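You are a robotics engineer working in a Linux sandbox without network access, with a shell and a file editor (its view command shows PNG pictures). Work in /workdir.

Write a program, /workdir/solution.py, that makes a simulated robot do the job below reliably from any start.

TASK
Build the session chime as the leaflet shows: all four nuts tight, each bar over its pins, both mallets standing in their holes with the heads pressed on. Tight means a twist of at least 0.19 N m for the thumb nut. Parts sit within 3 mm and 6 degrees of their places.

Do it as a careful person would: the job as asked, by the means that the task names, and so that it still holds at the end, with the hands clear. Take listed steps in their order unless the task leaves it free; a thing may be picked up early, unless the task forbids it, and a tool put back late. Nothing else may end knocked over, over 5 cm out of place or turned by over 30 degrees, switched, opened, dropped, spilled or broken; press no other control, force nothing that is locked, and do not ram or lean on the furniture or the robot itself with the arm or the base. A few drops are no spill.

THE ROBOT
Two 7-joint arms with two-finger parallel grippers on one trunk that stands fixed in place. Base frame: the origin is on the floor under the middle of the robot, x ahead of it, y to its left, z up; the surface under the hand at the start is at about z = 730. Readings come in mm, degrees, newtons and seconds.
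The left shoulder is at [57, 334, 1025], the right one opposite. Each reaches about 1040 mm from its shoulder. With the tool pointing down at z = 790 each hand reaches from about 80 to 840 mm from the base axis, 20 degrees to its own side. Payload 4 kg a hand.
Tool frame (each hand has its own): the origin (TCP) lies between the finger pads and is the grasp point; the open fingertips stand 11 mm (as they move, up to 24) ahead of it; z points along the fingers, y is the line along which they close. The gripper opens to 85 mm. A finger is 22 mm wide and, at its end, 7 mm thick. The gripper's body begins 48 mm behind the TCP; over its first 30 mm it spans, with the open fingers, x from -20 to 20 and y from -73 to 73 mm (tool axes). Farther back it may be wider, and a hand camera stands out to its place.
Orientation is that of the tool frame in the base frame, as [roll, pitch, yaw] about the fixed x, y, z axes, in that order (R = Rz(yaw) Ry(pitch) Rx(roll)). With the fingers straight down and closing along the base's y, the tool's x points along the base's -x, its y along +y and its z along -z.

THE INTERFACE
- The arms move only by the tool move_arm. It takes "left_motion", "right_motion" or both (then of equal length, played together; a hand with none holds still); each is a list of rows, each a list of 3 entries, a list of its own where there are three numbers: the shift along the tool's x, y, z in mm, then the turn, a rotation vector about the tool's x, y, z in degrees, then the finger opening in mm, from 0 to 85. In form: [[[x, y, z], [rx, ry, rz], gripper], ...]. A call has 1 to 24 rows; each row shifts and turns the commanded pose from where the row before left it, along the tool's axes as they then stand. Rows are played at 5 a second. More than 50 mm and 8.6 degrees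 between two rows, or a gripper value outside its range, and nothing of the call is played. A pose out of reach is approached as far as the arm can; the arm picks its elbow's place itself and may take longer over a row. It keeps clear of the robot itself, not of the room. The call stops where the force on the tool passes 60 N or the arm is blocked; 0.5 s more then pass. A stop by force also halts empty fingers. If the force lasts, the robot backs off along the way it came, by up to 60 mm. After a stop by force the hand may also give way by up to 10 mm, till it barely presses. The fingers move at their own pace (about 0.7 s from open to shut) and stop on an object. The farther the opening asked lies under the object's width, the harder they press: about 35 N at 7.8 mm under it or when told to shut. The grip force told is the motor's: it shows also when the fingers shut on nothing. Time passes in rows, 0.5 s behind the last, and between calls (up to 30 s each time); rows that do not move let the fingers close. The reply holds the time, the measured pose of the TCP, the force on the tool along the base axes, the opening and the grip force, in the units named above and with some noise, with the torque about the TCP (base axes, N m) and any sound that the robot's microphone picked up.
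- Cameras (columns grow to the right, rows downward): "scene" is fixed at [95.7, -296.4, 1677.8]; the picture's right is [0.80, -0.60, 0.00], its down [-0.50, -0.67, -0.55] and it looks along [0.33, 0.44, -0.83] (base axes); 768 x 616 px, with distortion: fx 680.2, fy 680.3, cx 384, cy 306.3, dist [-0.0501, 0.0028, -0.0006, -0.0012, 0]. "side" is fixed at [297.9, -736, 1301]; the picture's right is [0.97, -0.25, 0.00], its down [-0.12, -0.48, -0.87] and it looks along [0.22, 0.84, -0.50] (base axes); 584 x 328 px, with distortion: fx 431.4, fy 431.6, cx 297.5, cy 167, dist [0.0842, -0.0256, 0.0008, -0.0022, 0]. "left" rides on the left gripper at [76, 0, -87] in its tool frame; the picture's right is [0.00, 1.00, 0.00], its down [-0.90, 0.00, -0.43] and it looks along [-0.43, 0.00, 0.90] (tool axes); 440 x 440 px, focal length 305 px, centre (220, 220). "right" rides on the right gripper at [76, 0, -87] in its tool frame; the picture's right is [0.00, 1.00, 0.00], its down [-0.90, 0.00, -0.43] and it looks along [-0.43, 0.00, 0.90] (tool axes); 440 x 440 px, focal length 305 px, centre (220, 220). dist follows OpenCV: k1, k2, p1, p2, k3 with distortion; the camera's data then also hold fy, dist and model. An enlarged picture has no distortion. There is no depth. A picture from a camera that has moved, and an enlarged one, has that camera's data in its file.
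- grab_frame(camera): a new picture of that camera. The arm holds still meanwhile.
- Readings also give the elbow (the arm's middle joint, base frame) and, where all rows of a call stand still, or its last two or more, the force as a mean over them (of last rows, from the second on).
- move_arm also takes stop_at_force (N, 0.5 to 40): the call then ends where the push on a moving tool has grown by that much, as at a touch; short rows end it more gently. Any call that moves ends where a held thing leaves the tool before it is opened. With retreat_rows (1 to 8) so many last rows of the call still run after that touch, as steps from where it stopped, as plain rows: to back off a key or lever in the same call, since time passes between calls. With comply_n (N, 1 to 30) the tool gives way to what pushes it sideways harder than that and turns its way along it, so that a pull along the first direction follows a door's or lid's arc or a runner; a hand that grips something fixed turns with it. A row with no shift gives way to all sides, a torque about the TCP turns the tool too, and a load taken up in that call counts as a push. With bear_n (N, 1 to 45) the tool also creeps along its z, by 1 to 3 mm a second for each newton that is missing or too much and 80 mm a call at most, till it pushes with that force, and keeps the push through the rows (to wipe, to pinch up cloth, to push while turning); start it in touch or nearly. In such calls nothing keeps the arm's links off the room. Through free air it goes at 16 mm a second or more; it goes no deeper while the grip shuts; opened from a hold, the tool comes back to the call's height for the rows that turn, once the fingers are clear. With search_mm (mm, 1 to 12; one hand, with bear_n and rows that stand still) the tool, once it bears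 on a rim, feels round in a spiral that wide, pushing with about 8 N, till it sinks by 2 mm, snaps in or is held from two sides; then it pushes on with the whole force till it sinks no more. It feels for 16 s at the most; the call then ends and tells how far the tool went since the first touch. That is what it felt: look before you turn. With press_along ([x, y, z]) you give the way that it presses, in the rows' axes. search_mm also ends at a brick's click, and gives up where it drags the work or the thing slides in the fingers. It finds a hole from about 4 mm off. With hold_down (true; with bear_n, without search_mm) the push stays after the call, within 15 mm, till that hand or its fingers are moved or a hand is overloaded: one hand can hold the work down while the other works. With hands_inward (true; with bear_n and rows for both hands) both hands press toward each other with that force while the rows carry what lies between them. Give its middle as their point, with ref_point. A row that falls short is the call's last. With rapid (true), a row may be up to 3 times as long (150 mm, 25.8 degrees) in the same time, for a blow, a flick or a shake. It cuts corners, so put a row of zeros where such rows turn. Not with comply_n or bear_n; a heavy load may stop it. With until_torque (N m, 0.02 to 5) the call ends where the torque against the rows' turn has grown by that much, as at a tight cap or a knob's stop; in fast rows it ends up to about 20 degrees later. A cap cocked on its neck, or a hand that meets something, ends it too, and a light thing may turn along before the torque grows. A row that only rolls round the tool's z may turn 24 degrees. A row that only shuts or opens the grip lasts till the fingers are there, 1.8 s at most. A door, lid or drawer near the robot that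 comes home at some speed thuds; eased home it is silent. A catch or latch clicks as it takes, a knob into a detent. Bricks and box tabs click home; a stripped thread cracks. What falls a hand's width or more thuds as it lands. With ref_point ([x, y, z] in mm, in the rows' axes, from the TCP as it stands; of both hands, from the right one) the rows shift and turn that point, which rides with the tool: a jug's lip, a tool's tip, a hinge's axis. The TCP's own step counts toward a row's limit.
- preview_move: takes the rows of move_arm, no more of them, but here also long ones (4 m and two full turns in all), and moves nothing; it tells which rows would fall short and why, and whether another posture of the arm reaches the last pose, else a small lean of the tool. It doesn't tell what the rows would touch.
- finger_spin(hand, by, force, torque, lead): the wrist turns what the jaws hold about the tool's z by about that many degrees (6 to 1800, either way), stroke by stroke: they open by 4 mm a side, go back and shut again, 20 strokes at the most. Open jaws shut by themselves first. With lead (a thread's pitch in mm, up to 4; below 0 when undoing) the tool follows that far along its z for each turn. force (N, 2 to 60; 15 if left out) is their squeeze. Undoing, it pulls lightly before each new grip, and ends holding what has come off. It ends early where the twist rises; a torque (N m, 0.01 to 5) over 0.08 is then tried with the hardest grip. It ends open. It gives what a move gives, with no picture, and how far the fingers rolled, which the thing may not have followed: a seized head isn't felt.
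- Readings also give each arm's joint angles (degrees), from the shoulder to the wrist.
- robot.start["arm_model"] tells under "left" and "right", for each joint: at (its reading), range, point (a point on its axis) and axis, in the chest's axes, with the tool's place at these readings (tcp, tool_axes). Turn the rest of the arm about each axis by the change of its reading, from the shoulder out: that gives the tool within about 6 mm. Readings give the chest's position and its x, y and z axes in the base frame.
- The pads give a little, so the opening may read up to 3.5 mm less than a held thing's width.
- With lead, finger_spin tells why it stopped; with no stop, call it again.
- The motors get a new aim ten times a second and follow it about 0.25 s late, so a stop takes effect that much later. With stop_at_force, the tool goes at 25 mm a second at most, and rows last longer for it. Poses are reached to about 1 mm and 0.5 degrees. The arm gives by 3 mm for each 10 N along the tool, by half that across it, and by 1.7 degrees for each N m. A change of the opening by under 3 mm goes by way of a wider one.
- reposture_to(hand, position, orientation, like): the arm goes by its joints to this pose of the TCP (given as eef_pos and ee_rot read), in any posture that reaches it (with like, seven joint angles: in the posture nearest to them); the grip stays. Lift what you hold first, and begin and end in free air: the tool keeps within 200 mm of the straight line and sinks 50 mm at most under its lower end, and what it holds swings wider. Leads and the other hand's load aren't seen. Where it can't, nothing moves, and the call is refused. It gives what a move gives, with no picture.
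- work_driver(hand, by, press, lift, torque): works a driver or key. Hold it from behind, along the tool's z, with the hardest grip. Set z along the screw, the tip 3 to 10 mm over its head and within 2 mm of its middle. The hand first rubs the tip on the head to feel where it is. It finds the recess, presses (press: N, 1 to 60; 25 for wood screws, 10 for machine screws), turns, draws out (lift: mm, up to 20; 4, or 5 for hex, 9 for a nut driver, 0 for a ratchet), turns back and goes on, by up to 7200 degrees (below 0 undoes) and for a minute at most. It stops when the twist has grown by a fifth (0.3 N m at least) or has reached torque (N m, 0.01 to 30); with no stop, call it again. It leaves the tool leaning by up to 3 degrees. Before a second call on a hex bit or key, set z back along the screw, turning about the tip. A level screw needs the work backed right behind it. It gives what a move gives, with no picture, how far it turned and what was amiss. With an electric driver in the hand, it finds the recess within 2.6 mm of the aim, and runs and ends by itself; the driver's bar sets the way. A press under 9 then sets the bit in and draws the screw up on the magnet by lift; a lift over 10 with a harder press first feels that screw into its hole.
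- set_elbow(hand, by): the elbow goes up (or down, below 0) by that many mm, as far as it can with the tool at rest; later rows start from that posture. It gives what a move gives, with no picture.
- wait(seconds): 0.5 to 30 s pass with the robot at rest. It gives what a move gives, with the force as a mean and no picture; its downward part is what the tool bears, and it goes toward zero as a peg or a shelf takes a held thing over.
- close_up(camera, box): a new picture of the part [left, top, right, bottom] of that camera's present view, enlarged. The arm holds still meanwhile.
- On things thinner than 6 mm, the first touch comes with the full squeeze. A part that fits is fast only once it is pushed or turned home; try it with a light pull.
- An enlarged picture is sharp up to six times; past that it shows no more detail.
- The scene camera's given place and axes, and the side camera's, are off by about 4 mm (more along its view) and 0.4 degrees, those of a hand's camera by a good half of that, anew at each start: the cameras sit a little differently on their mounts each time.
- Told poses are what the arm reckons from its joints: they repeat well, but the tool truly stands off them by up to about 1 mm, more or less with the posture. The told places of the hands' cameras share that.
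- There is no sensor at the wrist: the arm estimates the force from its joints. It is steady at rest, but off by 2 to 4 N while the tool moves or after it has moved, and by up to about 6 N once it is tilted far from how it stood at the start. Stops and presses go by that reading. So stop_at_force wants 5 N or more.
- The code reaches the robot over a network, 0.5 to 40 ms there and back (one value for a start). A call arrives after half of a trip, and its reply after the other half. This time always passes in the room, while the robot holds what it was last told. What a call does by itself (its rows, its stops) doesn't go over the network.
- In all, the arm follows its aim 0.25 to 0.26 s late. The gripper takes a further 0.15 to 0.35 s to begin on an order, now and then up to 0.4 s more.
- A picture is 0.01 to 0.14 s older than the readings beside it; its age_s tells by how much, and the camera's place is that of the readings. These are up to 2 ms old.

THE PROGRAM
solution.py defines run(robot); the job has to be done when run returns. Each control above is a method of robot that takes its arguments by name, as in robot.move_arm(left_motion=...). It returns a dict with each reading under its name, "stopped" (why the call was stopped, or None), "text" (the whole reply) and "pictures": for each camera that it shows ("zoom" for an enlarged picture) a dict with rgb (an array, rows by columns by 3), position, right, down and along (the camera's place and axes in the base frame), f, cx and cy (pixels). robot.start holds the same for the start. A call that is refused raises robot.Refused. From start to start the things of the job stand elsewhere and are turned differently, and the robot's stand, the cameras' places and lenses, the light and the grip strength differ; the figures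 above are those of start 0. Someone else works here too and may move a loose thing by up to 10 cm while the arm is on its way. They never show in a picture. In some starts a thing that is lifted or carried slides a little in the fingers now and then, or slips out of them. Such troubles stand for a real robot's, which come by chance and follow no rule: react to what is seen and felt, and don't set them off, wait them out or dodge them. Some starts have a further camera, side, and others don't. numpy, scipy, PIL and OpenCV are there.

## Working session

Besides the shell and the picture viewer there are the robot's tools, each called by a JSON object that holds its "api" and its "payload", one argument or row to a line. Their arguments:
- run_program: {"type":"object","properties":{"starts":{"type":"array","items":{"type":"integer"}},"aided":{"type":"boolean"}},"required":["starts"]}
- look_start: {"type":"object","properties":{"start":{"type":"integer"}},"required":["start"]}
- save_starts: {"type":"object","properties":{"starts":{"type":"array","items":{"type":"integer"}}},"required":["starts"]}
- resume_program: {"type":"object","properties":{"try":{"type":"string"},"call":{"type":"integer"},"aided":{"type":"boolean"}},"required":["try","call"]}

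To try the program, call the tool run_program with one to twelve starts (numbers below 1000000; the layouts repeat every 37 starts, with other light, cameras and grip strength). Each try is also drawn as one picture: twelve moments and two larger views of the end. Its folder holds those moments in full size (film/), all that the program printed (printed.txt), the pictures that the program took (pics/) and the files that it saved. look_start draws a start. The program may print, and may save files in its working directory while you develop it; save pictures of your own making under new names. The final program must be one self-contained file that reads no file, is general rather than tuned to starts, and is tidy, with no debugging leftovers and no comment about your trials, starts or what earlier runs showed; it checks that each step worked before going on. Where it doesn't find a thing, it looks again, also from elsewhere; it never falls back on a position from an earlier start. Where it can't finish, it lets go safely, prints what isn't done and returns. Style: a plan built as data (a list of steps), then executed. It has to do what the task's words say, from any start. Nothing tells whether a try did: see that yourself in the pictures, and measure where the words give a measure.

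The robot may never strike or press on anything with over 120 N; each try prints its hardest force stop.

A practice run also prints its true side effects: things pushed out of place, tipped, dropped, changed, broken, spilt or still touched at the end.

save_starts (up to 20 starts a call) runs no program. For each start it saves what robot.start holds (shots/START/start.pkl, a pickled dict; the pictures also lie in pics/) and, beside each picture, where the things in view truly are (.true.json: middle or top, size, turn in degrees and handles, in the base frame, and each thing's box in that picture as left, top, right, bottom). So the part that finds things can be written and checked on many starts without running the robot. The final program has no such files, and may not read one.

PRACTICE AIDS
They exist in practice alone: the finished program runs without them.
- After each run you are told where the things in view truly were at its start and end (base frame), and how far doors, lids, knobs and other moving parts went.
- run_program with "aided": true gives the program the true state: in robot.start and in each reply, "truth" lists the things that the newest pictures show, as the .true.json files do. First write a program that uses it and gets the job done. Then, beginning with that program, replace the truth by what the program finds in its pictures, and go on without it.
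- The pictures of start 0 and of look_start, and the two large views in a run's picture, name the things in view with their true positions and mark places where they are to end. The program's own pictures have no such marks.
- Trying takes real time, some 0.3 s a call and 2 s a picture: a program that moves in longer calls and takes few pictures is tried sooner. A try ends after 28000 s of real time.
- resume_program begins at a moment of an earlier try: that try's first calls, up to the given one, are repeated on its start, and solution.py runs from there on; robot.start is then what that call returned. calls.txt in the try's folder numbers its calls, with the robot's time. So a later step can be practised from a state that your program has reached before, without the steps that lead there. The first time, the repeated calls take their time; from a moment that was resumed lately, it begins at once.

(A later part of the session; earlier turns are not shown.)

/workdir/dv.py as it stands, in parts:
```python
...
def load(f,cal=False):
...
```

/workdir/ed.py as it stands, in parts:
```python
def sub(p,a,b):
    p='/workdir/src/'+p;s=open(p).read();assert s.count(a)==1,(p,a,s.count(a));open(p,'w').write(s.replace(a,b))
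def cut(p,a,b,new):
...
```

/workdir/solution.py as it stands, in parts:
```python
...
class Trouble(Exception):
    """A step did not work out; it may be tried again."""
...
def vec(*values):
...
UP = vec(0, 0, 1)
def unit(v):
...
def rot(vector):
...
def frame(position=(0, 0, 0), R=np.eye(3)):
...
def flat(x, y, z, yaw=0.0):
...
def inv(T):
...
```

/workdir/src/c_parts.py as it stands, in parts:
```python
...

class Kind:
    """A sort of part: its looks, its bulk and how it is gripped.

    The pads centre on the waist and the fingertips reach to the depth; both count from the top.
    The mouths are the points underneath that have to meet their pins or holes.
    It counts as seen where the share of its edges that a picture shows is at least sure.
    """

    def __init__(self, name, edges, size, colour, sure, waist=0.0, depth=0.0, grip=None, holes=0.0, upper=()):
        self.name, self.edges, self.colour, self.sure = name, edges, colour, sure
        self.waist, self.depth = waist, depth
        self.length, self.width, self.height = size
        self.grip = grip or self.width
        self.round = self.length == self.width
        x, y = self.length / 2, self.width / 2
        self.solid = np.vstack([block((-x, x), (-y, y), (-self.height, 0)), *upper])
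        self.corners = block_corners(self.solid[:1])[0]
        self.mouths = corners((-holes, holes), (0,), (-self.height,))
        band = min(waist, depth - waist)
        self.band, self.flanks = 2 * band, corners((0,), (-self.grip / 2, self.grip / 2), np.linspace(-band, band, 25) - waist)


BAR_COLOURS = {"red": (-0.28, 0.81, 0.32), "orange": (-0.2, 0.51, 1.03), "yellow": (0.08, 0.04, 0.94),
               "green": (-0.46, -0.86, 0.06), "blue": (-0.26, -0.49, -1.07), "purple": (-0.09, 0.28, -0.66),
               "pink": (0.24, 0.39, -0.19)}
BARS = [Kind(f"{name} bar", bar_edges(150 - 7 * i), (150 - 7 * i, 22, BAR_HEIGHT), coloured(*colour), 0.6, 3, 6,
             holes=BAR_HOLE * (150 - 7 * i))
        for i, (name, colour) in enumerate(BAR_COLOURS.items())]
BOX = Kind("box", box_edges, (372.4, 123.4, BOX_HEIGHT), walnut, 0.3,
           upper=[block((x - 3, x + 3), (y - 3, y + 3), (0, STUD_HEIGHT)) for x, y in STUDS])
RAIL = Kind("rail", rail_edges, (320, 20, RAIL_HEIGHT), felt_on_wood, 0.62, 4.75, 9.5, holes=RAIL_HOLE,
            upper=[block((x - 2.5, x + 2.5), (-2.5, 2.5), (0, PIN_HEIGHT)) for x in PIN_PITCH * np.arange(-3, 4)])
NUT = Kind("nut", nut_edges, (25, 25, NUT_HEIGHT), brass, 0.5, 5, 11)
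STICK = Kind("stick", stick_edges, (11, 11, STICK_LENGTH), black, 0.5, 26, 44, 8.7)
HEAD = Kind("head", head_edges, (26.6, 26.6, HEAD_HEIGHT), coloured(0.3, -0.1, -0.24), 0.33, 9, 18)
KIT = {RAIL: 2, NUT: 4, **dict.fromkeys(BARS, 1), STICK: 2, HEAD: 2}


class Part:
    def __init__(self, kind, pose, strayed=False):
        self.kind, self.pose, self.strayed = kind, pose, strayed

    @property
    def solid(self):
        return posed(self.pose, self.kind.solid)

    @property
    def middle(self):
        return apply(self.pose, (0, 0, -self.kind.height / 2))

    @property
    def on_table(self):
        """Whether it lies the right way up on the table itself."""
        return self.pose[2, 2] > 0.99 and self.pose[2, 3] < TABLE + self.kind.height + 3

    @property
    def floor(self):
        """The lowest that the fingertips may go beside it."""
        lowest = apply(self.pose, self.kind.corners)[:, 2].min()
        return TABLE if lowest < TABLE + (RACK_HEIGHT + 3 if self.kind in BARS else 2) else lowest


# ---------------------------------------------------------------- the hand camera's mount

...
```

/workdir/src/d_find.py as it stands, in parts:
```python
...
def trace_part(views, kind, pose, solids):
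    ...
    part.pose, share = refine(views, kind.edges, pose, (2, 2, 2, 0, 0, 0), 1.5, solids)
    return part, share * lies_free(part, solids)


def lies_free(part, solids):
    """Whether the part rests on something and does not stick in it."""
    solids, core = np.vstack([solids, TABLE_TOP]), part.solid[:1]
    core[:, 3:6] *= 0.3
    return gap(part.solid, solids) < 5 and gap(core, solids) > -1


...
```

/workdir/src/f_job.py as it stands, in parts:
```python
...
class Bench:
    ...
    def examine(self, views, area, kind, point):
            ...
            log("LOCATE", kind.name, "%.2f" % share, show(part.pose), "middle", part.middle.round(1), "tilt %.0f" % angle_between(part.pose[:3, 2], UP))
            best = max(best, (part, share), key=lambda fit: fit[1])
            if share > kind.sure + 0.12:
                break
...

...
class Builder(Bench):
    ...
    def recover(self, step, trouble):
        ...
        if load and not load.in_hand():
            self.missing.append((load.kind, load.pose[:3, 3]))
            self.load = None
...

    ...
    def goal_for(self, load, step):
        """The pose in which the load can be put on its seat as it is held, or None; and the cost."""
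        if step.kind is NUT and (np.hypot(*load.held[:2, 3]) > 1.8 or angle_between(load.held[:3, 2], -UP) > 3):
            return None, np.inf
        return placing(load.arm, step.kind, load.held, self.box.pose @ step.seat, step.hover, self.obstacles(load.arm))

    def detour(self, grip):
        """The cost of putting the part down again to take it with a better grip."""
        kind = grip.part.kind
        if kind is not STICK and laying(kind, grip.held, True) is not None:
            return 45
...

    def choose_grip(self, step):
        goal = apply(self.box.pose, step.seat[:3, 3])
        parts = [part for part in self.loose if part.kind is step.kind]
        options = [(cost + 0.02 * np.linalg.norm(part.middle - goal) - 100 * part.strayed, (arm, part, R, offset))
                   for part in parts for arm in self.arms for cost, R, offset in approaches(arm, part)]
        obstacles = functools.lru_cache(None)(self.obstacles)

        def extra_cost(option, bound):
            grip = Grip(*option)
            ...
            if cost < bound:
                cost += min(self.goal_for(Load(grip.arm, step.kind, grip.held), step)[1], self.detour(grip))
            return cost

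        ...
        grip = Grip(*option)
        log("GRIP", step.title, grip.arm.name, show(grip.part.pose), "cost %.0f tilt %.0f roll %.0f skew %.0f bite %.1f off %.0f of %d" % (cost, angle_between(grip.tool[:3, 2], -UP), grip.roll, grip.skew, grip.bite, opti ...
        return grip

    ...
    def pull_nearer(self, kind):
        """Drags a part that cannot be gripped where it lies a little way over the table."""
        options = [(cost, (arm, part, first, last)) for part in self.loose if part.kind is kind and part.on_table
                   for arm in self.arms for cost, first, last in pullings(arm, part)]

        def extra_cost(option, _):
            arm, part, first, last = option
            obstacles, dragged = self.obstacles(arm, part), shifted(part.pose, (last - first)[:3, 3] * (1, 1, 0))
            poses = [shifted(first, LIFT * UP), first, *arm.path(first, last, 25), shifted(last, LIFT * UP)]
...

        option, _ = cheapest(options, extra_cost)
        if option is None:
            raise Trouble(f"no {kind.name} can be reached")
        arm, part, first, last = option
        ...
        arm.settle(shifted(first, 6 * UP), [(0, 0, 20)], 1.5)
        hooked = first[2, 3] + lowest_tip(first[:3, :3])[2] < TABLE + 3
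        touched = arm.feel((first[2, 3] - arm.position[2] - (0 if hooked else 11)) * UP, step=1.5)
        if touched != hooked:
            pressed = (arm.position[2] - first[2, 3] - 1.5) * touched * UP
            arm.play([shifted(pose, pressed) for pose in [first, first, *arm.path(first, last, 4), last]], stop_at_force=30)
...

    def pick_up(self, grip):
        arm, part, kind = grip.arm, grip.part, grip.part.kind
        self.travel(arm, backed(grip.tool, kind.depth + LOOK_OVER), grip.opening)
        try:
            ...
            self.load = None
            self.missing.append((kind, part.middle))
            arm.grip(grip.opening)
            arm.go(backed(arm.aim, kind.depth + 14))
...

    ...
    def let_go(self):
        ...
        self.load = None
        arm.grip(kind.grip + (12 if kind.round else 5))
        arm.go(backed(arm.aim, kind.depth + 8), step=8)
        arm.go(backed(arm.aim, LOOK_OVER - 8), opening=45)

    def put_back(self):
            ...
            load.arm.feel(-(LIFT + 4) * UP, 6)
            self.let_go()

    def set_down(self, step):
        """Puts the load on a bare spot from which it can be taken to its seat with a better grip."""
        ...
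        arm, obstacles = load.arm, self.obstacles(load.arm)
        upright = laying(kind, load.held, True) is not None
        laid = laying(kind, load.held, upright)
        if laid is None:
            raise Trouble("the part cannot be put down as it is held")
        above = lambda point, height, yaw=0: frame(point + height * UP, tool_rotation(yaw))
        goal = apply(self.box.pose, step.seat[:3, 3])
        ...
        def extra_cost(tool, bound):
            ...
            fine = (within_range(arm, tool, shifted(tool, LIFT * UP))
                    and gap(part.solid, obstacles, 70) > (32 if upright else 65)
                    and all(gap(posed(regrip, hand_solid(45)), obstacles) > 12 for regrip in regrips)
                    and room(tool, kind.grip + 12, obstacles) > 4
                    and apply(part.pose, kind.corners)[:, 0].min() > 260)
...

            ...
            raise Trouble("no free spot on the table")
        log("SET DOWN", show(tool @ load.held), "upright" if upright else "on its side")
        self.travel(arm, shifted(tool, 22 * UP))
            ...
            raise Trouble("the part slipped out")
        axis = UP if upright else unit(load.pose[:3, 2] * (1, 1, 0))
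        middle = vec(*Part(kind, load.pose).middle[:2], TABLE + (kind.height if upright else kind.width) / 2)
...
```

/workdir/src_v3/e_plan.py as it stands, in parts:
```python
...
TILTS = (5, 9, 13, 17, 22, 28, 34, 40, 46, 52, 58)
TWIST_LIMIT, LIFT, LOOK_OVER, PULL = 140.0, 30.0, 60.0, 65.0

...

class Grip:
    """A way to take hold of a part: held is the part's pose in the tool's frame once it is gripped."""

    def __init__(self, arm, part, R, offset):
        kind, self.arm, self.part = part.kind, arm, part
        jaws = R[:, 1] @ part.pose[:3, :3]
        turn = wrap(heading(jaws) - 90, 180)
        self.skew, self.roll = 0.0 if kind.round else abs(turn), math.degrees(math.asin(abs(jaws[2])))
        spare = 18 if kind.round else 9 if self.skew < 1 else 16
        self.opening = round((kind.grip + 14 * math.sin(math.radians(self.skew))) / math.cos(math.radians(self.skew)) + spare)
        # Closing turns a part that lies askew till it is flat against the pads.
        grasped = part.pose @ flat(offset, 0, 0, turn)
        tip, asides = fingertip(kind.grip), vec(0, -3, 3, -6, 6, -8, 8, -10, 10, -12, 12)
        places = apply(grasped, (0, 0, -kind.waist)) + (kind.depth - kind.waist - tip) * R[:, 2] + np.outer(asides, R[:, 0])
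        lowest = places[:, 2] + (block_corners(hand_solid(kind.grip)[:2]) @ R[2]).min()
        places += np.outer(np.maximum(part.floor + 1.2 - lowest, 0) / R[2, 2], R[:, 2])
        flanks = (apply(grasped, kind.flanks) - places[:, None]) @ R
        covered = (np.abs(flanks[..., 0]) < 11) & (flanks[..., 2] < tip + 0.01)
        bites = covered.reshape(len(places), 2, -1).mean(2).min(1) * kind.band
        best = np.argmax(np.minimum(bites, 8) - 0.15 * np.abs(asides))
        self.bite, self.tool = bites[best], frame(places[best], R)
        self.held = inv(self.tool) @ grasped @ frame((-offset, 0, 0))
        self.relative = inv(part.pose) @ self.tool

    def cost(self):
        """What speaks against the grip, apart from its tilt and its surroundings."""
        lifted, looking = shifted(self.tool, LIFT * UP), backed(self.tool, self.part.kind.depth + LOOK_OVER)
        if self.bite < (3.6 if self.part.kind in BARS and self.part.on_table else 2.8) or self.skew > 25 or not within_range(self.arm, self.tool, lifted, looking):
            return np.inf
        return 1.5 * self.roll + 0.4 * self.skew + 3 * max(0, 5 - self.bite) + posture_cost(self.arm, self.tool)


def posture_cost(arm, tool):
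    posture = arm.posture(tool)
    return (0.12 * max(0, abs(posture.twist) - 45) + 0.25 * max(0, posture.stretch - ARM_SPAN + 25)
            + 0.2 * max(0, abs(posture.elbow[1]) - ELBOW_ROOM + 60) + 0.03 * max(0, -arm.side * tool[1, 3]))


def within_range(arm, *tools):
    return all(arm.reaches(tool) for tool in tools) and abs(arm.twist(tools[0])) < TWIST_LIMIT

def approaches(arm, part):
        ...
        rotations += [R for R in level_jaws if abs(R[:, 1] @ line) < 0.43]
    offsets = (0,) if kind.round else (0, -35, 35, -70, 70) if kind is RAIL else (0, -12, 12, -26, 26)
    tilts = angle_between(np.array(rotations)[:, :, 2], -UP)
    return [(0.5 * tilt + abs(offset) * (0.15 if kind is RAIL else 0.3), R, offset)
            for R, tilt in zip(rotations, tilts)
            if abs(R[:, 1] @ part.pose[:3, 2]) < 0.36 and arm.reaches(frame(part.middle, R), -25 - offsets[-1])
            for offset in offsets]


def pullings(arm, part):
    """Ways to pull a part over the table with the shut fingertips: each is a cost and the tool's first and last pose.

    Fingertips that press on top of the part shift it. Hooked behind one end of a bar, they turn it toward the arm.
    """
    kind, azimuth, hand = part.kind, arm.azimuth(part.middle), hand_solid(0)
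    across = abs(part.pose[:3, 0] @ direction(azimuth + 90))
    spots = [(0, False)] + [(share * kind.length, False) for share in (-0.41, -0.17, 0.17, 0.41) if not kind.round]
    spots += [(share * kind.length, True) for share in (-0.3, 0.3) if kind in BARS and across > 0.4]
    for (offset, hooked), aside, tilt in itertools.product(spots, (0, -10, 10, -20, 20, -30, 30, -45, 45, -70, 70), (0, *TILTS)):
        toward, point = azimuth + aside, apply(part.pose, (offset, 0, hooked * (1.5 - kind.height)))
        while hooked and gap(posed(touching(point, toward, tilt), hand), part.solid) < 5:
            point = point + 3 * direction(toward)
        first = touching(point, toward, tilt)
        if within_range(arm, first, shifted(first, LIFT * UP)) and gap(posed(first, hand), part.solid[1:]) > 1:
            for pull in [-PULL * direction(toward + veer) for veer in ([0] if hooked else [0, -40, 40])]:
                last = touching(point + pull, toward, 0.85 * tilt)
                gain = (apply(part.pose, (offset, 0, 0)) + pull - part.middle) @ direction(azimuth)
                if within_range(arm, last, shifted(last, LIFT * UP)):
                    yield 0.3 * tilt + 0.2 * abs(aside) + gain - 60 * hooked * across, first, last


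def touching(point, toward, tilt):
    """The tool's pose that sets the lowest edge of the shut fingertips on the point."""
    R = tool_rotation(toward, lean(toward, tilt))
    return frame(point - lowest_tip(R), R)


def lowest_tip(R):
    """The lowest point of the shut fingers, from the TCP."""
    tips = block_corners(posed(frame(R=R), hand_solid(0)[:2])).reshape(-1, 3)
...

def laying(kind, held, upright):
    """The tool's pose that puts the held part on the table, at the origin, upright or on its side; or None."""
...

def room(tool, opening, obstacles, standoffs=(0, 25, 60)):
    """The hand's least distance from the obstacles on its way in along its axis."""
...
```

View /workdir/v/a.png

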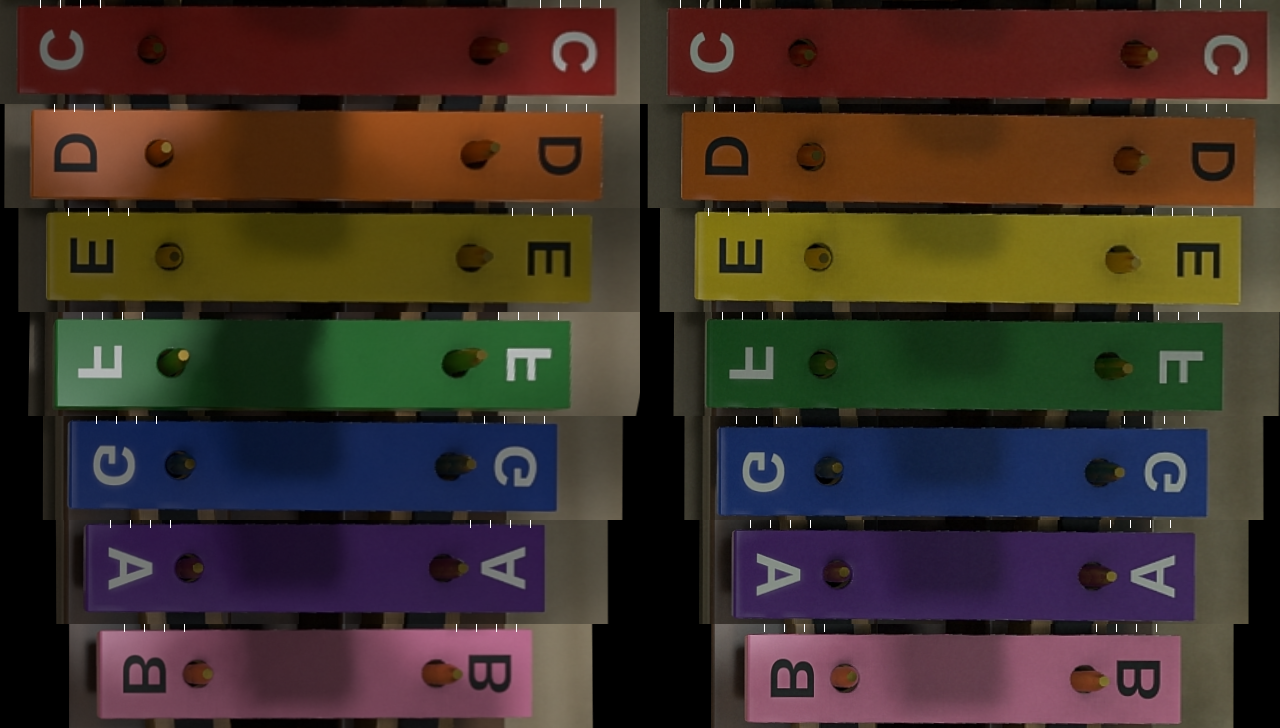

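```bash
cd /workdir && cat ed.py && cp -r src src_v4 && cat > /tmp/e1.py <<'E'
import sys; sys.path.insert(0,'/workdir')
from ed import *
C,D,E,F=['/workdir/src/'+n for n in ('c_parts.py','d_find.py','e_plan.py','f_job.py')]
cut(C,'class Kind:','BAR_COLOURS =','''class Kind:
    """A sort of part: its looks, its bulk and how it is gripped.

    The pads centre on the waist and the fingertips reach to the depth; both count from the top.
    The mouths are the points underneath that have to meet their pins or holes.
    It counts as seen where the share of its edges that a picture shows is at least sure.
    Let go on the table with a tilt of up to rights, it falls upright.
    """

    def __init__(self, name, edges, size, colour, sure, waist=0.0, depth=0.0, rights=0.0, grip=None, holes=0.0, upper=()):
        self.name, self.edges, self.colour, self.sure = name, edges, colour, sure
        self.waist, self.depth, self.rights = waist, depth, rights
        self.length, self.width, self.height = size
        self.round = self.length == self.width
        self.grip = grip or self.width
        self.release = self.grip + (12 if self.round else 5)
        x, y = self.length / 2, self.width / 2
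        self.solid = np.vstack([block((-x, x), (-y, y), (-self.height, 0)), *upper])
        self.corners = block_corners(self.solid[:1])[0]
        self.hull = np.vstack([edges(z * UP)[:, :3] for z in (-999, 999)]) if self.round else self.corners
        self.mouths = corners((-holes, holes), (0,), (-self.height,))
        band = min(waist, depth - waist)
        self.band, self.flanks = 2 * band, corners((0,), (-self.grip / 2, self.grip / 2), np.linspace(-band, band, 25) - waist)
        self.base, self.up = self, UP

    @property
    def long_edge(self):
        """The frame of a bar or rail that stands on its side, in its own frame."""
        return frame((0, self.width / 2, -self.height / 2), rot((-90, 0, 0)))

    @functools.cached_property
    def sideways(self):
        """A bar or rail as it is gripped by its top and its underside."""
        down = inv(self.long_edge)
        kind = Kind(self.name, turned(self.edges, down), (self.length, self.height, self.width), self.colour,
                    0.75 * self.sure, 3.5, 7, self.rights, upper=[posed(down, self.solid[1:])])
        kind.base, kind.up = self, down[:3, 2]
        return kind


''')
sub(C,'coloured(*colour), 0.6, 3, 6,','coloured(*colour), 0.6, 3, 6, 68,')
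sub(C,'0.62, 4.75, 9.5, holes','0.62, 4.75, 9.5, 52, holes')
sub(C,'brass, 0.5, 5, 11)','brass, 0.5, 5, 11, 28)')
sub(C,'0.5, 26, 44, 8.7)','0.5, 26, 44, grip=8.7)')
sub(C,'0.33, 9, 18)','0.33, 9, 18, 28)')
cut(C,'    @property\n    def on_table','# ---------------------------------------------------------------- the hand camera','''    @property
    def tilt(self):
        return angle_between(self.pose[:3, :3] @ self.kind.up, UP)

    @property
    def heights(self):
        return apply(self.pose, self.kind.hull)[:, 2]

    @property
    def on_table(self):
        """Whether it lies the right way up on the table itself."""
        return self.tilt < 8 and self.pose[2, 3] < TABLE + self.kind.height + 3

    @property
    def floor(self):
        """The lowest that the fingertips may go beside it."""
        lowest = self.heights.min()
        return TABLE if lowest < TABLE + (RACK_HEIGHT + 3 if self.kind in BARS else 3) else lowest


''')
sub(D,'''    return part, share * lies_free(part, solids)


def lies_free(part, solids):
    """Whether the part rests on something and does not stick in it."""
    solids, core = np.vstack([solids, TABLE_TOP]), part.solid[:1]
    core[:, 3:6] *= 0.3
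    return gap(part.solid, solids) < 5 and gap(core, solids) > -1
''','''    return part, share * plausible(part, solids)


def plausible(part, solids):
    """1 if the part rests on something and does not stick in it, else less."""
    core = part.solid[:1]
    core[:, 3:6] *= 0.3
    if gap(part.solid, np.vstack([solids, TABLE_TOP])) > 5 or part.heights.min() < TABLE - 5:
        return 0.0
    return 1.0 if gap(core, solids) > -1 else 0.75


def face_up(views, bar):
    """The bar's pose with its top on the face that bears the letters."""
    evidence, end = 0.0, bar.kind.length / 2
    for view, side in itertools.product(views, (1, -1)):
        facing = side * unit(view.camera[:3, 3] - bar.middle) @ bar.pose[:3, 2]
        letters = [corners(sign * (end - np.arange(5, 17)), np.arange(-4, 5), (min(side, 0) * BAR_HEIGHT,)) for sign in (1, -1)]
        pixels = [view.project(apply(bar.pose, points)) for points in letters]
        spreads = [sample(view.tone, spot).std(0).max() for spot in pixels if view.sees(spot).all()]
        if spreads and facing > 0.1:
            log("letters", side, "%.2f" % facing, np.round(spreads, 2))
            evidence += side * facing ** 2 * min(np.mean(spreads) - 0.1, 0.1)
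    return bar.pose if evidence >= 0 else bar.pose @ frame((0, 0, -BAR_HEIGHT), rot((180, 0, 0)))
''')
cut(E,'class Grip:','def posture_cost','''class Grip:
    """A way to take hold of a part: held is the part's pose in the tool's frame once it is gripped.

    offset: how far from its middle. shy: the share of the usual depth by which the fingertips stay back.
    """

    def __init__(self, arm, part, R, offset, shy):
        self.arm, self.part, kind, pose = arm, part, part.kind, part.pose
        if abs(R[:, 1] @ pose[:3, 2]) > 0.7:
            kind, pose = kind.sideways, pose @ flat(0, 0, 0, 180 * (R[:, 2] @ pose[:3, 1] > 0)) @ kind.long_edge
        jaws = R[:, 1] @ pose[:3, :3]
        turn = wrap(heading(jaws) - 90, 180)
        self.kind, self.skew, self.roll = kind, 0.0 if kind.round else abs(turn), math.degrees(math.asin(abs(jaws[2])))
        spare = 18 if kind.round and not shy else 9 if self.skew < 1 else 16
        self.opening = round((kind.grip + 14 * math.sin(math.radians(self.skew))) / math.cos(math.radians(self.skew)) + spare)
        # Closing turns a part that lies askew till it is flat against the pads.
        grasped = pose @ flat(offset, 0, 0, turn)
        tip, asides = fingertip(kind.grip), vec(0, -3, 3, -6, 6, -8, 8, -10, 10, -12, 12)
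        places = (apply(grasped, (0, 0, -kind.waist)) + ((1 - shy) * (kind.depth - kind.waist) - tip) * R[:, 2]
                  + np.outer(asides, R[:, 0]))
        lowest = places[:, 2] + (block_corners(hand_solid(kind.grip)[:2]) @ R[2]).min()
        places += np.outer(np.maximum(part.floor + 1.2 - lowest, 0) / R[2, 2], R[:, 2])
        flanks = (apply(grasped, kind.flanks) - places[:, None]) @ R
        covered = (np.abs(flanks[..., 0]) < 11) & (flanks[..., 2] < tip + 0.01)
        bites = covered.reshape(len(places), 2, -1).mean(2).min(1) * kind.band
        best = np.argmax(np.minimum(bites, 8) - 0.15 * np.abs(asides))
        self.bite, self.tool = bites[best], frame(places[best], R)
        self.held = inv(self.tool) @ grasped @ frame((-offset, 0, 0))
        self.relative = inv(part.pose) @ self.tool

    def cost(self):
        """What speaks against the grip, apart from its tilt and its surroundings."""
        lifted, looking = shifted(self.tool, LIFT * UP), backed(self.tool, self.kind.depth + LOOK_OVER)
        least = 3.6 if self.kind in BARS and self.part.on_table else 2.8
        if self.bite < least or self.skew > 25 or not within_range(self.arm, self.tool, lifted, looking):
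            return np.inf
        return 1.5 * self.roll + 0.4 * self.skew + 3 * max(0, 5 - self.bite) + posture_cost(self.arm, self.tool)


''')
cut(E,'    offsets = (0,) if kind.round','def touching','''    offsets = (0,) if kind.round else (0, -35, 35, -70, 70) if kind is RAIL else (0, -12, 12, -26, 26)
    shies, options = (0, 0.5, 0.8) if part.strayed else (0,), []
    for R in rotations:
        _, across, upright = np.abs(R[:, 1] @ part.pose[:3, :3])
        sideways = not kind.round and upright > 0.93 and across < 0.36
        if (sideways or upright < 0.36) and arm.reaches(frame(part.middle, R), -25 - offsets[-1]):
            places = PIN_PITCH * vec(-0.5, 0.5, -1.5, 1.5) if sideways and kind is RAIL else offsets
            options += [(0.5 * angle_between(R[:, 2], -UP) + abs(offset) * (0.15 if kind is RAIL else 0.3) + 15 * shy, R, offset, shy)
                        for offset in places for shy in shies]
    return options


def pullings(arm, part):
    """Ways to pull a part over the table with the shut fingertips: each is a cost, whether they hook it,
    and the tool's first and last pose.

    Fingertips that press on top of the part shift it. Hooked behind one end of a bar, they turn it toward the arm.
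    """
    kind, azimuth, hand = part.kind, arm.azimuth(part.middle), hand_solid(0)
    across = abs(part.pose[:3, 0] @ direction(azimuth + 90))
    spots = [(0, False)] + [(share * kind.length, False) for share in (-0.41, -0.17, 0.17, 0.41) if not kind.round]
    spots += [(share * kind.length, True) for share in (-0.3, 0.3) if kind in BARS and across > 0.4]
    veers = (0, -40, 40, -80, 80, -120, 120, 180) if part.strayed else (0, -40, 40)
    for (offset, hooked), aside, tilt in itertools.product(spots, (0, -10, 10, -20, 20, -30, 30, -45, 45, -70, 70), (0, *TILTS)):
        toward, spot = azimuth + aside, part.middle + offset * part.pose[:3, 0]
        point = vec(*spot[:2], TABLE + 1.5 if hooked else part.heights.max())
        while hooked and gap(posed(touching(point, toward, tilt), hand), part.solid) < 5:
            point = point + 3 * direction(toward)
        first = touching(point, toward, tilt)
        if within_range(arm, first, shifted(first, LIFT * UP)) and gap(posed(first, hand), part.solid[1:]) > 1:
            for pull in [-PULL * direction(toward + veer) for veer in ([0] if hooked else veers)]:
                last = touching(point + pull, toward, 0.85 * tilt)
                gain = (spot + pull - part.middle) @ direction(azimuth)
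                if within_range(arm, last, shifted(last, LIFT * UP)):
                    yield 0.3 * tilt + 0.2 * abs(aside) + gain - 60 * hooked * across, hooked, first, last


''')
cut(E,'def laying(','def room(','''def laying(kind, held):
    """The tool's pose that puts the held part on the table, at the origin, as nearly upright as the hand allows;
    and the tilt that is left."""
    level = tool_rotation(0)
    turn = swing(level @ held[:3, :3] @ kind.up, UP)
    whole = np.linalg.norm(turn)
    for angle in [*np.arange(min(whole, TILTS[-1]), 0, -3), 0]:
        tool = frame(R=rot(angle * unit(turn)) @ level)
        part = Part(kind, tool @ held)
        hand = block_corners(posed(tool, hand_solid(kind.release)))[..., 2].min(1)
        floor = min(part.heights.min(), hand[:2].min())
        if part.heights.min() - floor < 5 and hand[2:].min() - floor > 3 and hand[4:].min() - floor > 8:
            break
    return shifted(tool, vec(*-part.middle[:2], TABLE - floor)), part.tilt


''')
sub(F,'''            best = max(best, (part, share), key=lambda fit: fit[1])
''','''            if kind in BARS:
                part.pose = face_up(near, part)
            best = max(best, (part, share), key=lambda fit: fit[1])
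''')
sub(F,'self.missing.append((load.kind, load.pose[:3, 3]))','self.missing.append((load.kind.base, load.pose[:3, 3]))')
sub(F,'''        if step.kind is NUT and (np.hypot(*load.held[:2, 3]) > 1.8 or angle_between(load.held[:3, 2], -UP) > 3):
''','''        centred = np.hypot(*load.held[:2, 3]) < 1.8 and angle_between(load.held[:3, 2], -UP) < 3
        if load.kind is not step.kind or step.kind is NUT and not centred:
''')
cut(F,'        kind = grip.part.kind\n        if kind is not STICK and laying','    def choose_grip','''        kind, tilt = grip.kind, laying(grip.kind, grip.held)[1]
        if kind is STICK:
            return np.inf
        if tilt < kind.rights:
            return 45 + tilt
        on_its_side = kind.round and tilt < 103 and grip.part.tilt > 120
        return 45 + tilt if on_its_side else np.inf

''')
sub(F,'''(arm, part, R, offset))
                   for part in parts for arm in self.arms for cost, R, offset in approaches(arm, part)]''','''(arm, part, *way))
                   for part in parts for arm in self.arms for cost, *way in approaches(arm, part)]''')
sub(F,'Load(grip.arm, step.kind, grip.held)','Load(grip.arm, grip.kind, grip.held)')
sub(F,'off %.0f of %d" % (cost, angle_between(grip.tool[:3, 2], -UP), grip.roll, grip.skew, grip.bite, option[3], len(options))','off %.0f shy %.1f of %d left %.0f" % (cost, angle_between(grip.tool[:3, 2], -UP), grip.roll, grip.skew, grip.bite, option[3], option[4], len(options), laying(grip.kind, grip.held)[1])')
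cut(F,'        options = [(cost, (arm, part, first, last))','        option, _ = cheapest(options, extra_cost)\n        if option is None:\n            raise Trouble(f"no {kind.name} can be','''        options = [(cost, (arm, part, *way)) for part in self.loose if part.kind is kind and part.heights.min() < TABLE + 3
                   for arm in self.arms for cost, *way in pullings(arm, part)]

        def extra_cost(option, _):
            arm, part, _, first, last = option
            obstacles, pull = self.obstacles(arm, part), (last - first)[:3, 3] * (1, 1, 0)
            poses = [shifted(first, LIFT * UP), first, *arm.path(first, last, 25), shifted(last, LIFT * UP)]
            *on_the_way, spare = [gap(posed(shifted(part.pose, share * pull), kind.solid), obstacles, 70) for share in (0.3, 0.6, 1)]
            return (crowding(min(room(pose, 0, obstacles, (0,)) for pose in poses), 2)
                    + crowding(min(spare, min(on_the_way) + 8), 2) + 0.7 * (70 - spare))

''')
sub(F,'arm, part, first, last = option\n        log("PULL"','arm, part, hooked, first, last = option\n        log("PULL"')
sub(F,'''        hooked = first[2, 3] + lowest_tip(first[:3, :3])[2] < TABLE + 3
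''','')
sub(F,'''        if touched != hooked:
''','''        # A hook has to come down freely behind the part, pressing fingertips have to meet its top.
        if touched != hooked:
''')
sub(F,'''        arm, part, kind = grip.arm, grip.part, grip.part.kind
        self.travel(arm, backed(grip.tool''','''        arm, part, kind = grip.arm, grip.part, grip.kind
        self.travel(arm, backed(grip.tool''')
sub(F,'self.missing.append((kind, part.middle))\n            arm.grip(grip.opening)','self.missing.append((part.kind, part.middle))\n            arm.grip(grip.opening)')
sub(F,'''        arm, part, kind = grip.arm, grip.part, grip.part.kind
        self.sight''','''        arm, part, kind = grip.arm, grip.part, grip.kind
        self.sight''')
sub(F,'''        arm.grip(kind.grip + (12 if kind.round else 5))
''','''        arm.grip(kind.release)
        if kind is not kind.base:
            # The upper finger tips the part over as the hand draws off level.
            arm.go(shifted(arm.aim, -18 * unit(arm.aim[:3, 2] * (1, 1, 0))), step=3)
''')
sub(F,'''        upright = laying(kind, load.held, True) is not None
        laid = laying(kind, load.held, upright)
        if laid is None:
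            raise Trouble("the part cannot be put down as it is held")
''','''        laid, tilt = laying(kind, load.held)
''')
sub(F,'(32 if upright else 65)','(32 if tilt < 17 else 60)')
sub(F,'room(tool, kind.grip + 12, obstacles) > 4','room(tool, kind.release, obstacles) > 4')
sub(F,'"upright" if upright else "on its side")','"left %.0f" % tilt, "tool %.0f" % angle_between(tool[:3, 2], -UP))')
cut(F,'        axis = UP if upright else','        self.let_go()\n\n    def seat_now','''        middle = Part(kind, load.pose).middle
        if tilt < 17:
            self.loose.append(Part(kind, flat(*middle[:2], TABLE + kind.height, heading(load.pose[:, 0]))))
        else:
            self.missing.append((kind.base, middle))
''')
E
python /tmp/e1.py && ./mk x_none && python -c "
import solution as s
print(s.RAIL.sideways.up, s.NUT.hull.shape, s.HEAD.hull.shape,s.STICK.hull.shape)"
```

```text
def sub(p,a,b):
    p='/workdir/src/'+p;s=open(p).read();assert s.count(a)==1,(p,a,s.count(a));open(p,'w').write(s.replace(a,b))
def cut(p,a,b,new):
    p='/workdir/src/'+p;s=open(p).read();i=s.index(a);k=s.index(b,i);open(p,'w').write(s[:i]+new+s[k:])Traceback (most recent call last):
  File "/tmp/e1.py", line 4, in <module>
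    cut(C,'class Kind:','BAR_COLOURS =','''class Kind:
    ~~~^^^^^^^^^^^^^^^^^^^^^^^^^^^^^^^^^^^^^^^^^^^^^^^
        """A sort of part: its looks, its bulk and how it is gripped.
        ^^^^^^^^^^^^^^^^^^^^^^^^^^^^^^^^^^^^^^^^^^^^^^^^^^^^^^^^^^^^^
    ...<37 lines>...
    
    
    ''')
    ^^^^
  File "/workdir/ed.py", line 4, in cut
    p='/workdir/src/'+p;s=open(p).read();i=s.index(a);k=s.index(b,i);open(p,'w').write(s[:i]+new+s[k:])
                          ~~~~^^^
FileNotFoundError: [Errno 2] No such file or directory: '/workdir/src//workdir/src/c_parts.py'
```

```bash
cd /workdir && sed -i "s#^C,D,E,F=.*#C,D,E,F='c_parts.py','d_find.py','e_plan.py','f_job.py'#" /tmp/e1.py && python /tmp/e1.py && cat > src/x_right.py <<'E'

import random, copy
def note(*a): log('NOTE',*a)
def only(name):
    f=getattr(Builder,name)
    def g(self,*a):
        fr=[p for p in self.loose if getattr(p,'frozen',0)];ks=[p.kind for p in fr]
        for p in fr: p.kind=copy.copy(p.kind)
        try: return f(self,*a)
        finally:
            for p,k in zip(fr,ks): p.kind=k
    setattr(Builder,name,g)
for n in ('choose_grip','pull_nearer','restock'): only(n)
class Ready(Exception): pass
def _place(self,step): raise Ready
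Builder.place=_place
TRIES=7
def ready(b,step):
    try: return b.carry_out(step)
    except Ready: return True
def drop(b,step,rnd):
    L=b.load;arm=L.arm;goal=apply(b.box.pose,step.seat[:3,3])
    for _ in range(200):
        p=L.pose[:3,3];p=p+rnd.random()**2*(goal-p)+vec(rnd.gauss(0,25),rnd.gauss(0,25),0)
        tilt=rnd.choice(TILT)*direction(rnd.uniform(0,360))
        yaw=yaw_and_tilt(arm.pose[:3,:3])[0]+rnd.uniform(-30,30)
        t=frame((*p[:2],TABLE+rnd.uniform(75,110)+L.kind.height),tool_rotation(yaw,tilt))
        if p[0]>340 and within_range(arm,t) and gap(posed(t,np.vstack([hand_solid(45),posed(L.held,L.kind.solid)])),np.vstack([b.obstacles(arm),TABLE_TOP]))>16: break
    else: t=shifted(arm.aim,40*UP)
    try: b.travel(arm,t)
    except Trouble as e: note('drop travel',e)
    arm.opening=arm.width+14;arm.play([arm.aim]*3)
    log("DROP",L.kind.name,show(L.pose)[0],'tilt %.0f'%Part(L.kind,L.pose).tilt)
    b.missing.append((step.kind,L.pose[:3,3]));b.load=None
def run(robot):
    robot = Counted(robot)
    b = Builder(robot)
    rnd=random.Random(int(b.arms[0].position.sum()*10)+SEED)
    b.get_ready(); out=[]
    plan=make_plan(b.box.pose)
    for name,count in JOBS:
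        step=rnd.choice([s for s in plan if name in s.kind.name and 'pink' not in s.kind.name])
        for p in b.loose: p.frozen=0
        log("STEP",step.title)
        ok=ready(b,step)
        for p in b.loose: p.frozen=1
        for i in range(count):
            if not ok: break
            drop(b,step,rnd);ok=ready(b,step)
            log("RESULT",name,ok);out.append(name[0]+'+-'[not ok])
        b.missing=[]
        try:
            if b.load: b.set_down(step) if step.kind is not STICK else b.put_back()
        except Trouble as e:
            note(e)
            if b.load: break
        b.missing=[]
    print(*out)
    b.withdraw()
    finish(b)
SEED=1
TILT=(0,25,45)
JOBS=[('nut',4),('bar',2),('head',2),('rail',2),('bar',1),('stick',1)]
E
./mk x_none && python -c "
import solution as s
print(s.RAIL.sideways.up, s.NUT.hull.shape, s.HEAD.hull.shape,s.STICK.hull.shape)"; rm -f log.txt
cat > t39.py <<'E'
from t36 import *
import t18
S=pickle.load(open('/workdir/v/susp.pkl','rb'))
for i,(run,k) in enumerate(CASES):
    if i in (7,8,18,23) or sys.argv[1:] and str(i) not in sys.argv[1:]: continue
    b,vs,kind,pt,n=scene(run,k);p=Part(kind,S[i],True)
    b.loose=[q for q in b.loose if q.kind is not kind]+[p]
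    step=[s for s in make_plan(b.box.pose) if s.kind is kind and s.title not in b.fitted][0]
    L=[];t18.log=lambda *a:L.append(a);t=time.time()
    if kind in BARS: f=face_up(vs,p);print('   face',f is p.pose,[(a[1],a[2],a[3].tolist()) for a in L]);L.clear()
    g=b.choose_grip(step)
    print(i,kind.name,'t%.0f'%p.tilt,p.middle.round(),L[0][2][0]+' '+L[0][-1] if g else 'NO GRIP','side' if g and g.kind is not kind else '','%.0fs'%(time.time()-t))
E
python t39.py
```

```text
[ 0.000000e+00 -1.000000e+00  6.123234e-17] (172, 3) (128, 3) (126, 3)
0 rail t90 [720. 130. 739.] NO GRIP  2s
1 rail t0 [673.  34. 735.] l cost -89 tilt 0 roll 0 skew 0 bite 9.1 off 0 shy 0.0 of 7380 left 0  0s
2 rail t89 [491. -16. 775.] r cost -13 tilt 13 roll 1 skew 0 bite 7.0 off -18 shy 0.0 of 6096 left 31 side 6s
3 rail t0 [466.  45. 772.] l cost -61 tilt 13 roll 3 skew 0 bite 8.0 off 70 shy 0.0 of 7320 left 0  8s
4 nut t0 [ 484. -190.  738.] r cost -94 tilt 0 roll 0 skew 0 bite 10.0 off 0 shy 0.0 of 10998 left 0  1s
   face True [(-1, '0.44', [0.03999999910593033, 0.03999999910593033]), (-1, '0.12', [0.029999999329447746, 0.029999999329447746]), (-1, '0.28', [0.029999999329447746])]
5 green bar t88 [755. 178. 740.] l cost 0 tilt 9 roll 0 skew 0 bite 7.0 off 0 shy 0.0 of 4050 left 41 side 3s
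   face True [(1, '0.96', [0.2800000011920929, 0.3700000047683716]), (1, '0.96', [0.33000001311302185, 0.30000001192092896]), (1, '0.96', [0.27000001072883606, 0.25999999046325684])]
6 purple bar t9 [541. 283. 741.] l cost -85 tilt 5 roll 0 skew 0 bite 5.8 off -12 shy 0.0 of 5760 left 0  0s
9 head t10 [ 451. -118.  738.] l cost -85 tilt 5 roll 0 skew 0 bite 15.8 off 0 shy 0.0 of 1734 left 0  0s
10 head t39 [ 796. -156.  741.] l cost -64 tilt 40 roll 0 skew 0 bite 7.2 off 0 shy 0.0 of 636 left 0  0s
11 rail t0 [746.  37. 736.] l cost -75 tilt 5 roll 3 skew 0 bite 8.4 off 0 shy 0.0 of 6630 left 0  1s
12 nut t0 [ 485. -251.  738.] r cost -94 tilt 0 roll 0 skew 0 bite 10.0 off 0 shy 0.0 of 9702 left 0  1s
   face False [(1, '0.96', [0.03999999910593033, 0.029999999329447746]), (1, '0.94', [0.03999999910593033, 0.029999999329447746]), (1, '0.94', [0.029999999329447746, 0.029999999329447746])]
13 purple bar t2 [586. -46. 783.] r cost -50 tilt 0 roll 2 skew 0 bite 5.0 off 0 shy 0.0 of 6210 left 0  3s
14 head t0 [ 390. -280.  740.] r cost -94 tilt 0 roll 0 skew 0 bite 18.0 off 0 shy 0.0 of 9162 left 0  0s
15 rail t117 [635.  53. 741.] NO GRIP  2s
16 rail t89 [607.  35. 740.] l cost -9 tilt 13 roll 0 skew 0 bite 7.0 off -18 shy 0.0 of 5904 left 32 side 5s
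17 nut t180 [374.  67. 737.] l cost 51 tilt 40 roll 0 skew 0 bite 7.2 off 0 shy 0.0 of 11406 left 82  7s
   face True [(1, '0.89', [0.3499999940395355, 0.38999998569488525]), (1, '0.93', [0.3700000047683716, 0.30000001192092896]), (1, '0.99', [0.2800000011920929, 0.1899999976158142])]
19 red bar t2 [464. 390. 747.] l cost -81 tilt 0 roll 2 skew 0 bite 5.5 off 0 shy 0.0 of 4470 left 0  0s
   face True [(1, '0.68', [0.30000001192092896, 0.3700000047683716]), (1, '0.72', [0.3199999928474426, 0.41999998688697815]), (1, '0.96', [0.3199999928474426, 0.3199999928474426])]
20 yellow bar t23 [519. 167. 787.] NO GRIP  1s
   face True [(1, '0.74', [0.23999999463558197, 0.1899999976158142]), (1, '0.86', [0.27000001072883606, 0.25]), (1, '0.53', [0.23999999463558197, 0.17000000178813934])]
21 pink bar t49 [632.  55. 766.] r cost -33 tilt 46 roll 7 skew 0 bite 3.1 off -26 shy 0.5 of 2160 left 0  1s
22 head t0 [ 627. -161.  739.] r cost -96 tilt 0 roll 0 skew 0 bite 18.0 off 0 shy 0.0 of 9150 left 0  0s
```

```bash
cd /workdir && python - <<'E'
from ed import *
sub('e_plan.py','''        sideways = not kind.round and upright > 0.93 and across < 0.36
        if (sideways or upright < 0.36) and''','''        sideways = not kind.round and upright > 0.93
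        if (sideways or upright < (0.5 if part.strayed and not kind.round else 0.36)) and''')
sub('e_plan.py','''        _, across, upright = np.abs(R[:, 1] @ part.pose[:3, :3])
''','''        upright = abs(R[:, 1] @ part.pose[:3, 2])
''')
E
cat >> t39.py <<'E'
    if not g:
        def stop(*a): raise KeyError
        b.travel=stop;L.clear();t=time.time()
        try: b.pull_nearer(kind)
        except KeyError: print('   ',*L[0][2:],'%.0fs'%(time.time()-t))
        except Trouble as e: print('   ',e)
E
sed -i 's/if kind in BARS: f=face_up.*/if kind in BARS: p.pose=face_up(vs,p);L.clear()/' t39.py; python t39.py 0 13 15 20
```

```text
0 rail t90 [720. 130. 739.] NO GRIP  2s
    right ([726.3, 129.5, 739.2], [69.6, 69.5, 69.0]) tilt 5 [729.   1. 774.] [735. -64. 774.] 2s
13 purple bar t178 [586. -46. 783.] NO GRIP  2s
    no purple bar can be reached
15 rail t117 [635.  53. 741.] NO GRIP  1s
    right ([629.4, 53.0, 738.4], [-89.7, -86.7, 53.2]) tilt 5 [638. -75. 778.] [ 654. -138.  778.] 3s
20 yellow bar t23 [519. 167. 787.] NO GRIP  1s
    no yellow bar can be reached
```

```bash
cd /workdir && python - <<'E'
from ed import *
cut('e_plan.py','def laying(','def room(','''def laying(kind, held):
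    """The tool's pose that puts the held part on the table, at the origin, and the tilt that the part is left with.

    The part is turned as nearly upright as the hand allows, if that is enough to right it or to lay it on its side.
    """
    level = tool_rotation(0)
    for way in (UP, -UP):
        turn = swing(level @ held[:3, :3] @ kind.up, way)
        for angle in [*np.arange(min(np.linalg.norm(turn), 70), 0, -3), 0]:
            tool = frame(R=rot(angle * unit(turn)) @ level)
            part = Part(kind, tool @ held)
            hand = block_corners(posed(tool, hand_solid(kind.release)))[..., 2].min(1)
            floor = min(part.heights.min(), hand[:2].min())
            if part.heights.min() - floor < 5 and hand[2:].min() - floor > 3 and hand[4:].min() - floor > 8:
                break
        if part.tilt < (ON_ITS_SIDE if kind.round else kind.rights):
            break
    return shifted(tool, vec(*-part.middle[:2], TABLE - floor)), part.tilt


''')
sub('e_plan.py','TWIST_LIMIT, LIFT, LOOK_OVER, PULL = 140.0, 30.0, 60.0, 65.0','TWIST_LIMIT, LIFT, LOOK_OVER, PULL, ON_ITS_SIDE = 140.0, 30.0, 60.0, 65.0, 103.0')
sub('c_parts.py','0.6, 3, 6, 68,','0.6, 3, 6, 72,')
cut('f_job.py','    def detour(self, grip):','    def choose_grip','''    def detour(self, grip, crowded):
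        """The cost of putting the part down again: righted, nearer to upright, or merely with more room round it."""
        kind, tilt = grip.kind, laying(grip.kind, grip.held)[1]
        if kind is STICK:
            return np.inf
        if tilt < kind.rights or tilt < ON_ITS_SIDE < grip.part.tilt - 15:
            return 45 + tilt
        return 200 if crowded else np.inf

''')
sub('f_job.py','''        obstacles = functools.lru_cache(None)(self.obstacles)
''','''        obstacles = functools.lru_cache(None)(self.obstacles)
        crowded = [part for part in parts if part.strayed and gap(part.solid, self.solids(part), 60) < 50]
''')
sub('f_job.py','self.detour(grip))','self.detour(grip, grip.part in crowded))')
sub('e_plan.py','''    veers = (0,''','''    far = np.clip((np.linalg.norm((np.abs(part.middle) - np.abs(arm.shoulder))[:2]) - 650) / 150, 0.1, 1) if part.strayed else 1
    veers = (0,''')
sub('e_plan.py','gain = (spot + pull - part.middle) @ direction(azimuth)','gain = far * (spot + pull - part.middle) @ direction(azimuth)')
E
python t39.py 0 13 15 17; cat > t40.py <<'E'
from t36 import *
import collections
S=pickle.load(open('/workdir/v/susp.pkl','rb'));i=20
b,vs,kind,pt,n=scene(*CASES[i]);p=Part(kind,S[i],True);b.loose.append(p)
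print(show(inv(b.box.pose)@p.pose),p.heights.round(1),p.floor)
R=[]
for arm in b.arms:
  ob=b.obstacles(arm,p)
  for c,*w in approaches(arm,p):
    g=Grip(arm,p,*w)
    if g.cost()<1e9: R.append((round(room(g.tool,g.opening,ob),1),round(g.bite,1),round(g.roll),round(angle_between(g.tool[:3,2],-UP)),w[1],w[2]))
print(len(R));print(*sorted(R)[::-1][:8],sep='\n')
E
python t40.py
```

```text
0 rail t90 [720. 130. 739.] NO GRIP  2s
    right ([726.3, 129.5, 739.2], [69.6, 69.5, 69.0]) tilt 9 [727.  -1. 775.] [765. -54. 775.] 5s
13 purple bar t178 [586. -46. 783.] l cost 48 tilt 40 roll 4 skew 0 bite 3.8 off 0 shy 0.0 of 7170 left 69  3s
15 rail t117 [635.  53. 741.] NO GRIP  2s
    left ([629.4, 53.0, 738.4], [-89.7, -86.7, 53.2]) tilt 5 [647. 180. 778.] [702. 216. 778.] 9s
17 nut t180 [374.  67. 737.] l cost 48 tilt 40 roll 0 skew 0 bite 7.2 off 0 shy 0.0 of 11406 left 79  9s
([-106.3, -26.2, 23.4], [18.7, -17.5, -88.5]) [780.3 785.9 789.  794.5 778.7 784.3 787.4 792.9] 778.7360017227793
579
(np.float64(-3.8), np.float64(2.9), 23, 46, -26, 0)
(np.float64(-3.8), np.float64(2.9), 23, 46, -26, 0)
(np.float64(-4.0), np.float64(3.6), 23, 52, -26, 0)
(np.float64(-4.0), np.float64(3.6), 23, 52, -26, 0)
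(np.float64(-4.0), np.float64(2.9), 23, 46, -12, 0)
(np.float64(-4.0), np.float64(2.9), 23, 46, -12, 0)
(np.float64(-4.1), np.float64(3.6), 23, 52, -12, 0)
(np.float64(-4.1), np.float64(3.6), 23, 52, -12, 0)
```

```bash
cd /workdir && python - <<'E'
from ed import *
sub('e_plan.py','''    shies, options = (0, 0.5, 0.8) if part.strayed else (0,), []
''','''    if kind in BARS and part.strayed:
        offsets += tuple(kind.length * vec(-0.3, 0.3, -0.41, 0.41))
    shies, options = (0, 0.5, 0.8) if part.strayed else (0,), []
''')
E
python t39.py 13 20 21; ./mk x_right
```

```text
13 purple bar t178 [586. -46. 783.] l cost 48 tilt 40 roll 4 skew 0 bite 3.8 off 0 shy 0.0 of 12906 left 69  5s
20 yellow bar t23 [519. 167. 787.] l cost -42 tilt 17 roll 12 skew 0 bite 3.1 off 56 shy 0.0 of 11232 left 0  2s
21 pink bar t49 [632.  55. 766.] r cost -33 tilt 46 roll 7 skew 0 bite 3.1 off -26 shy 0.5 of 5670 left 0  2s
```

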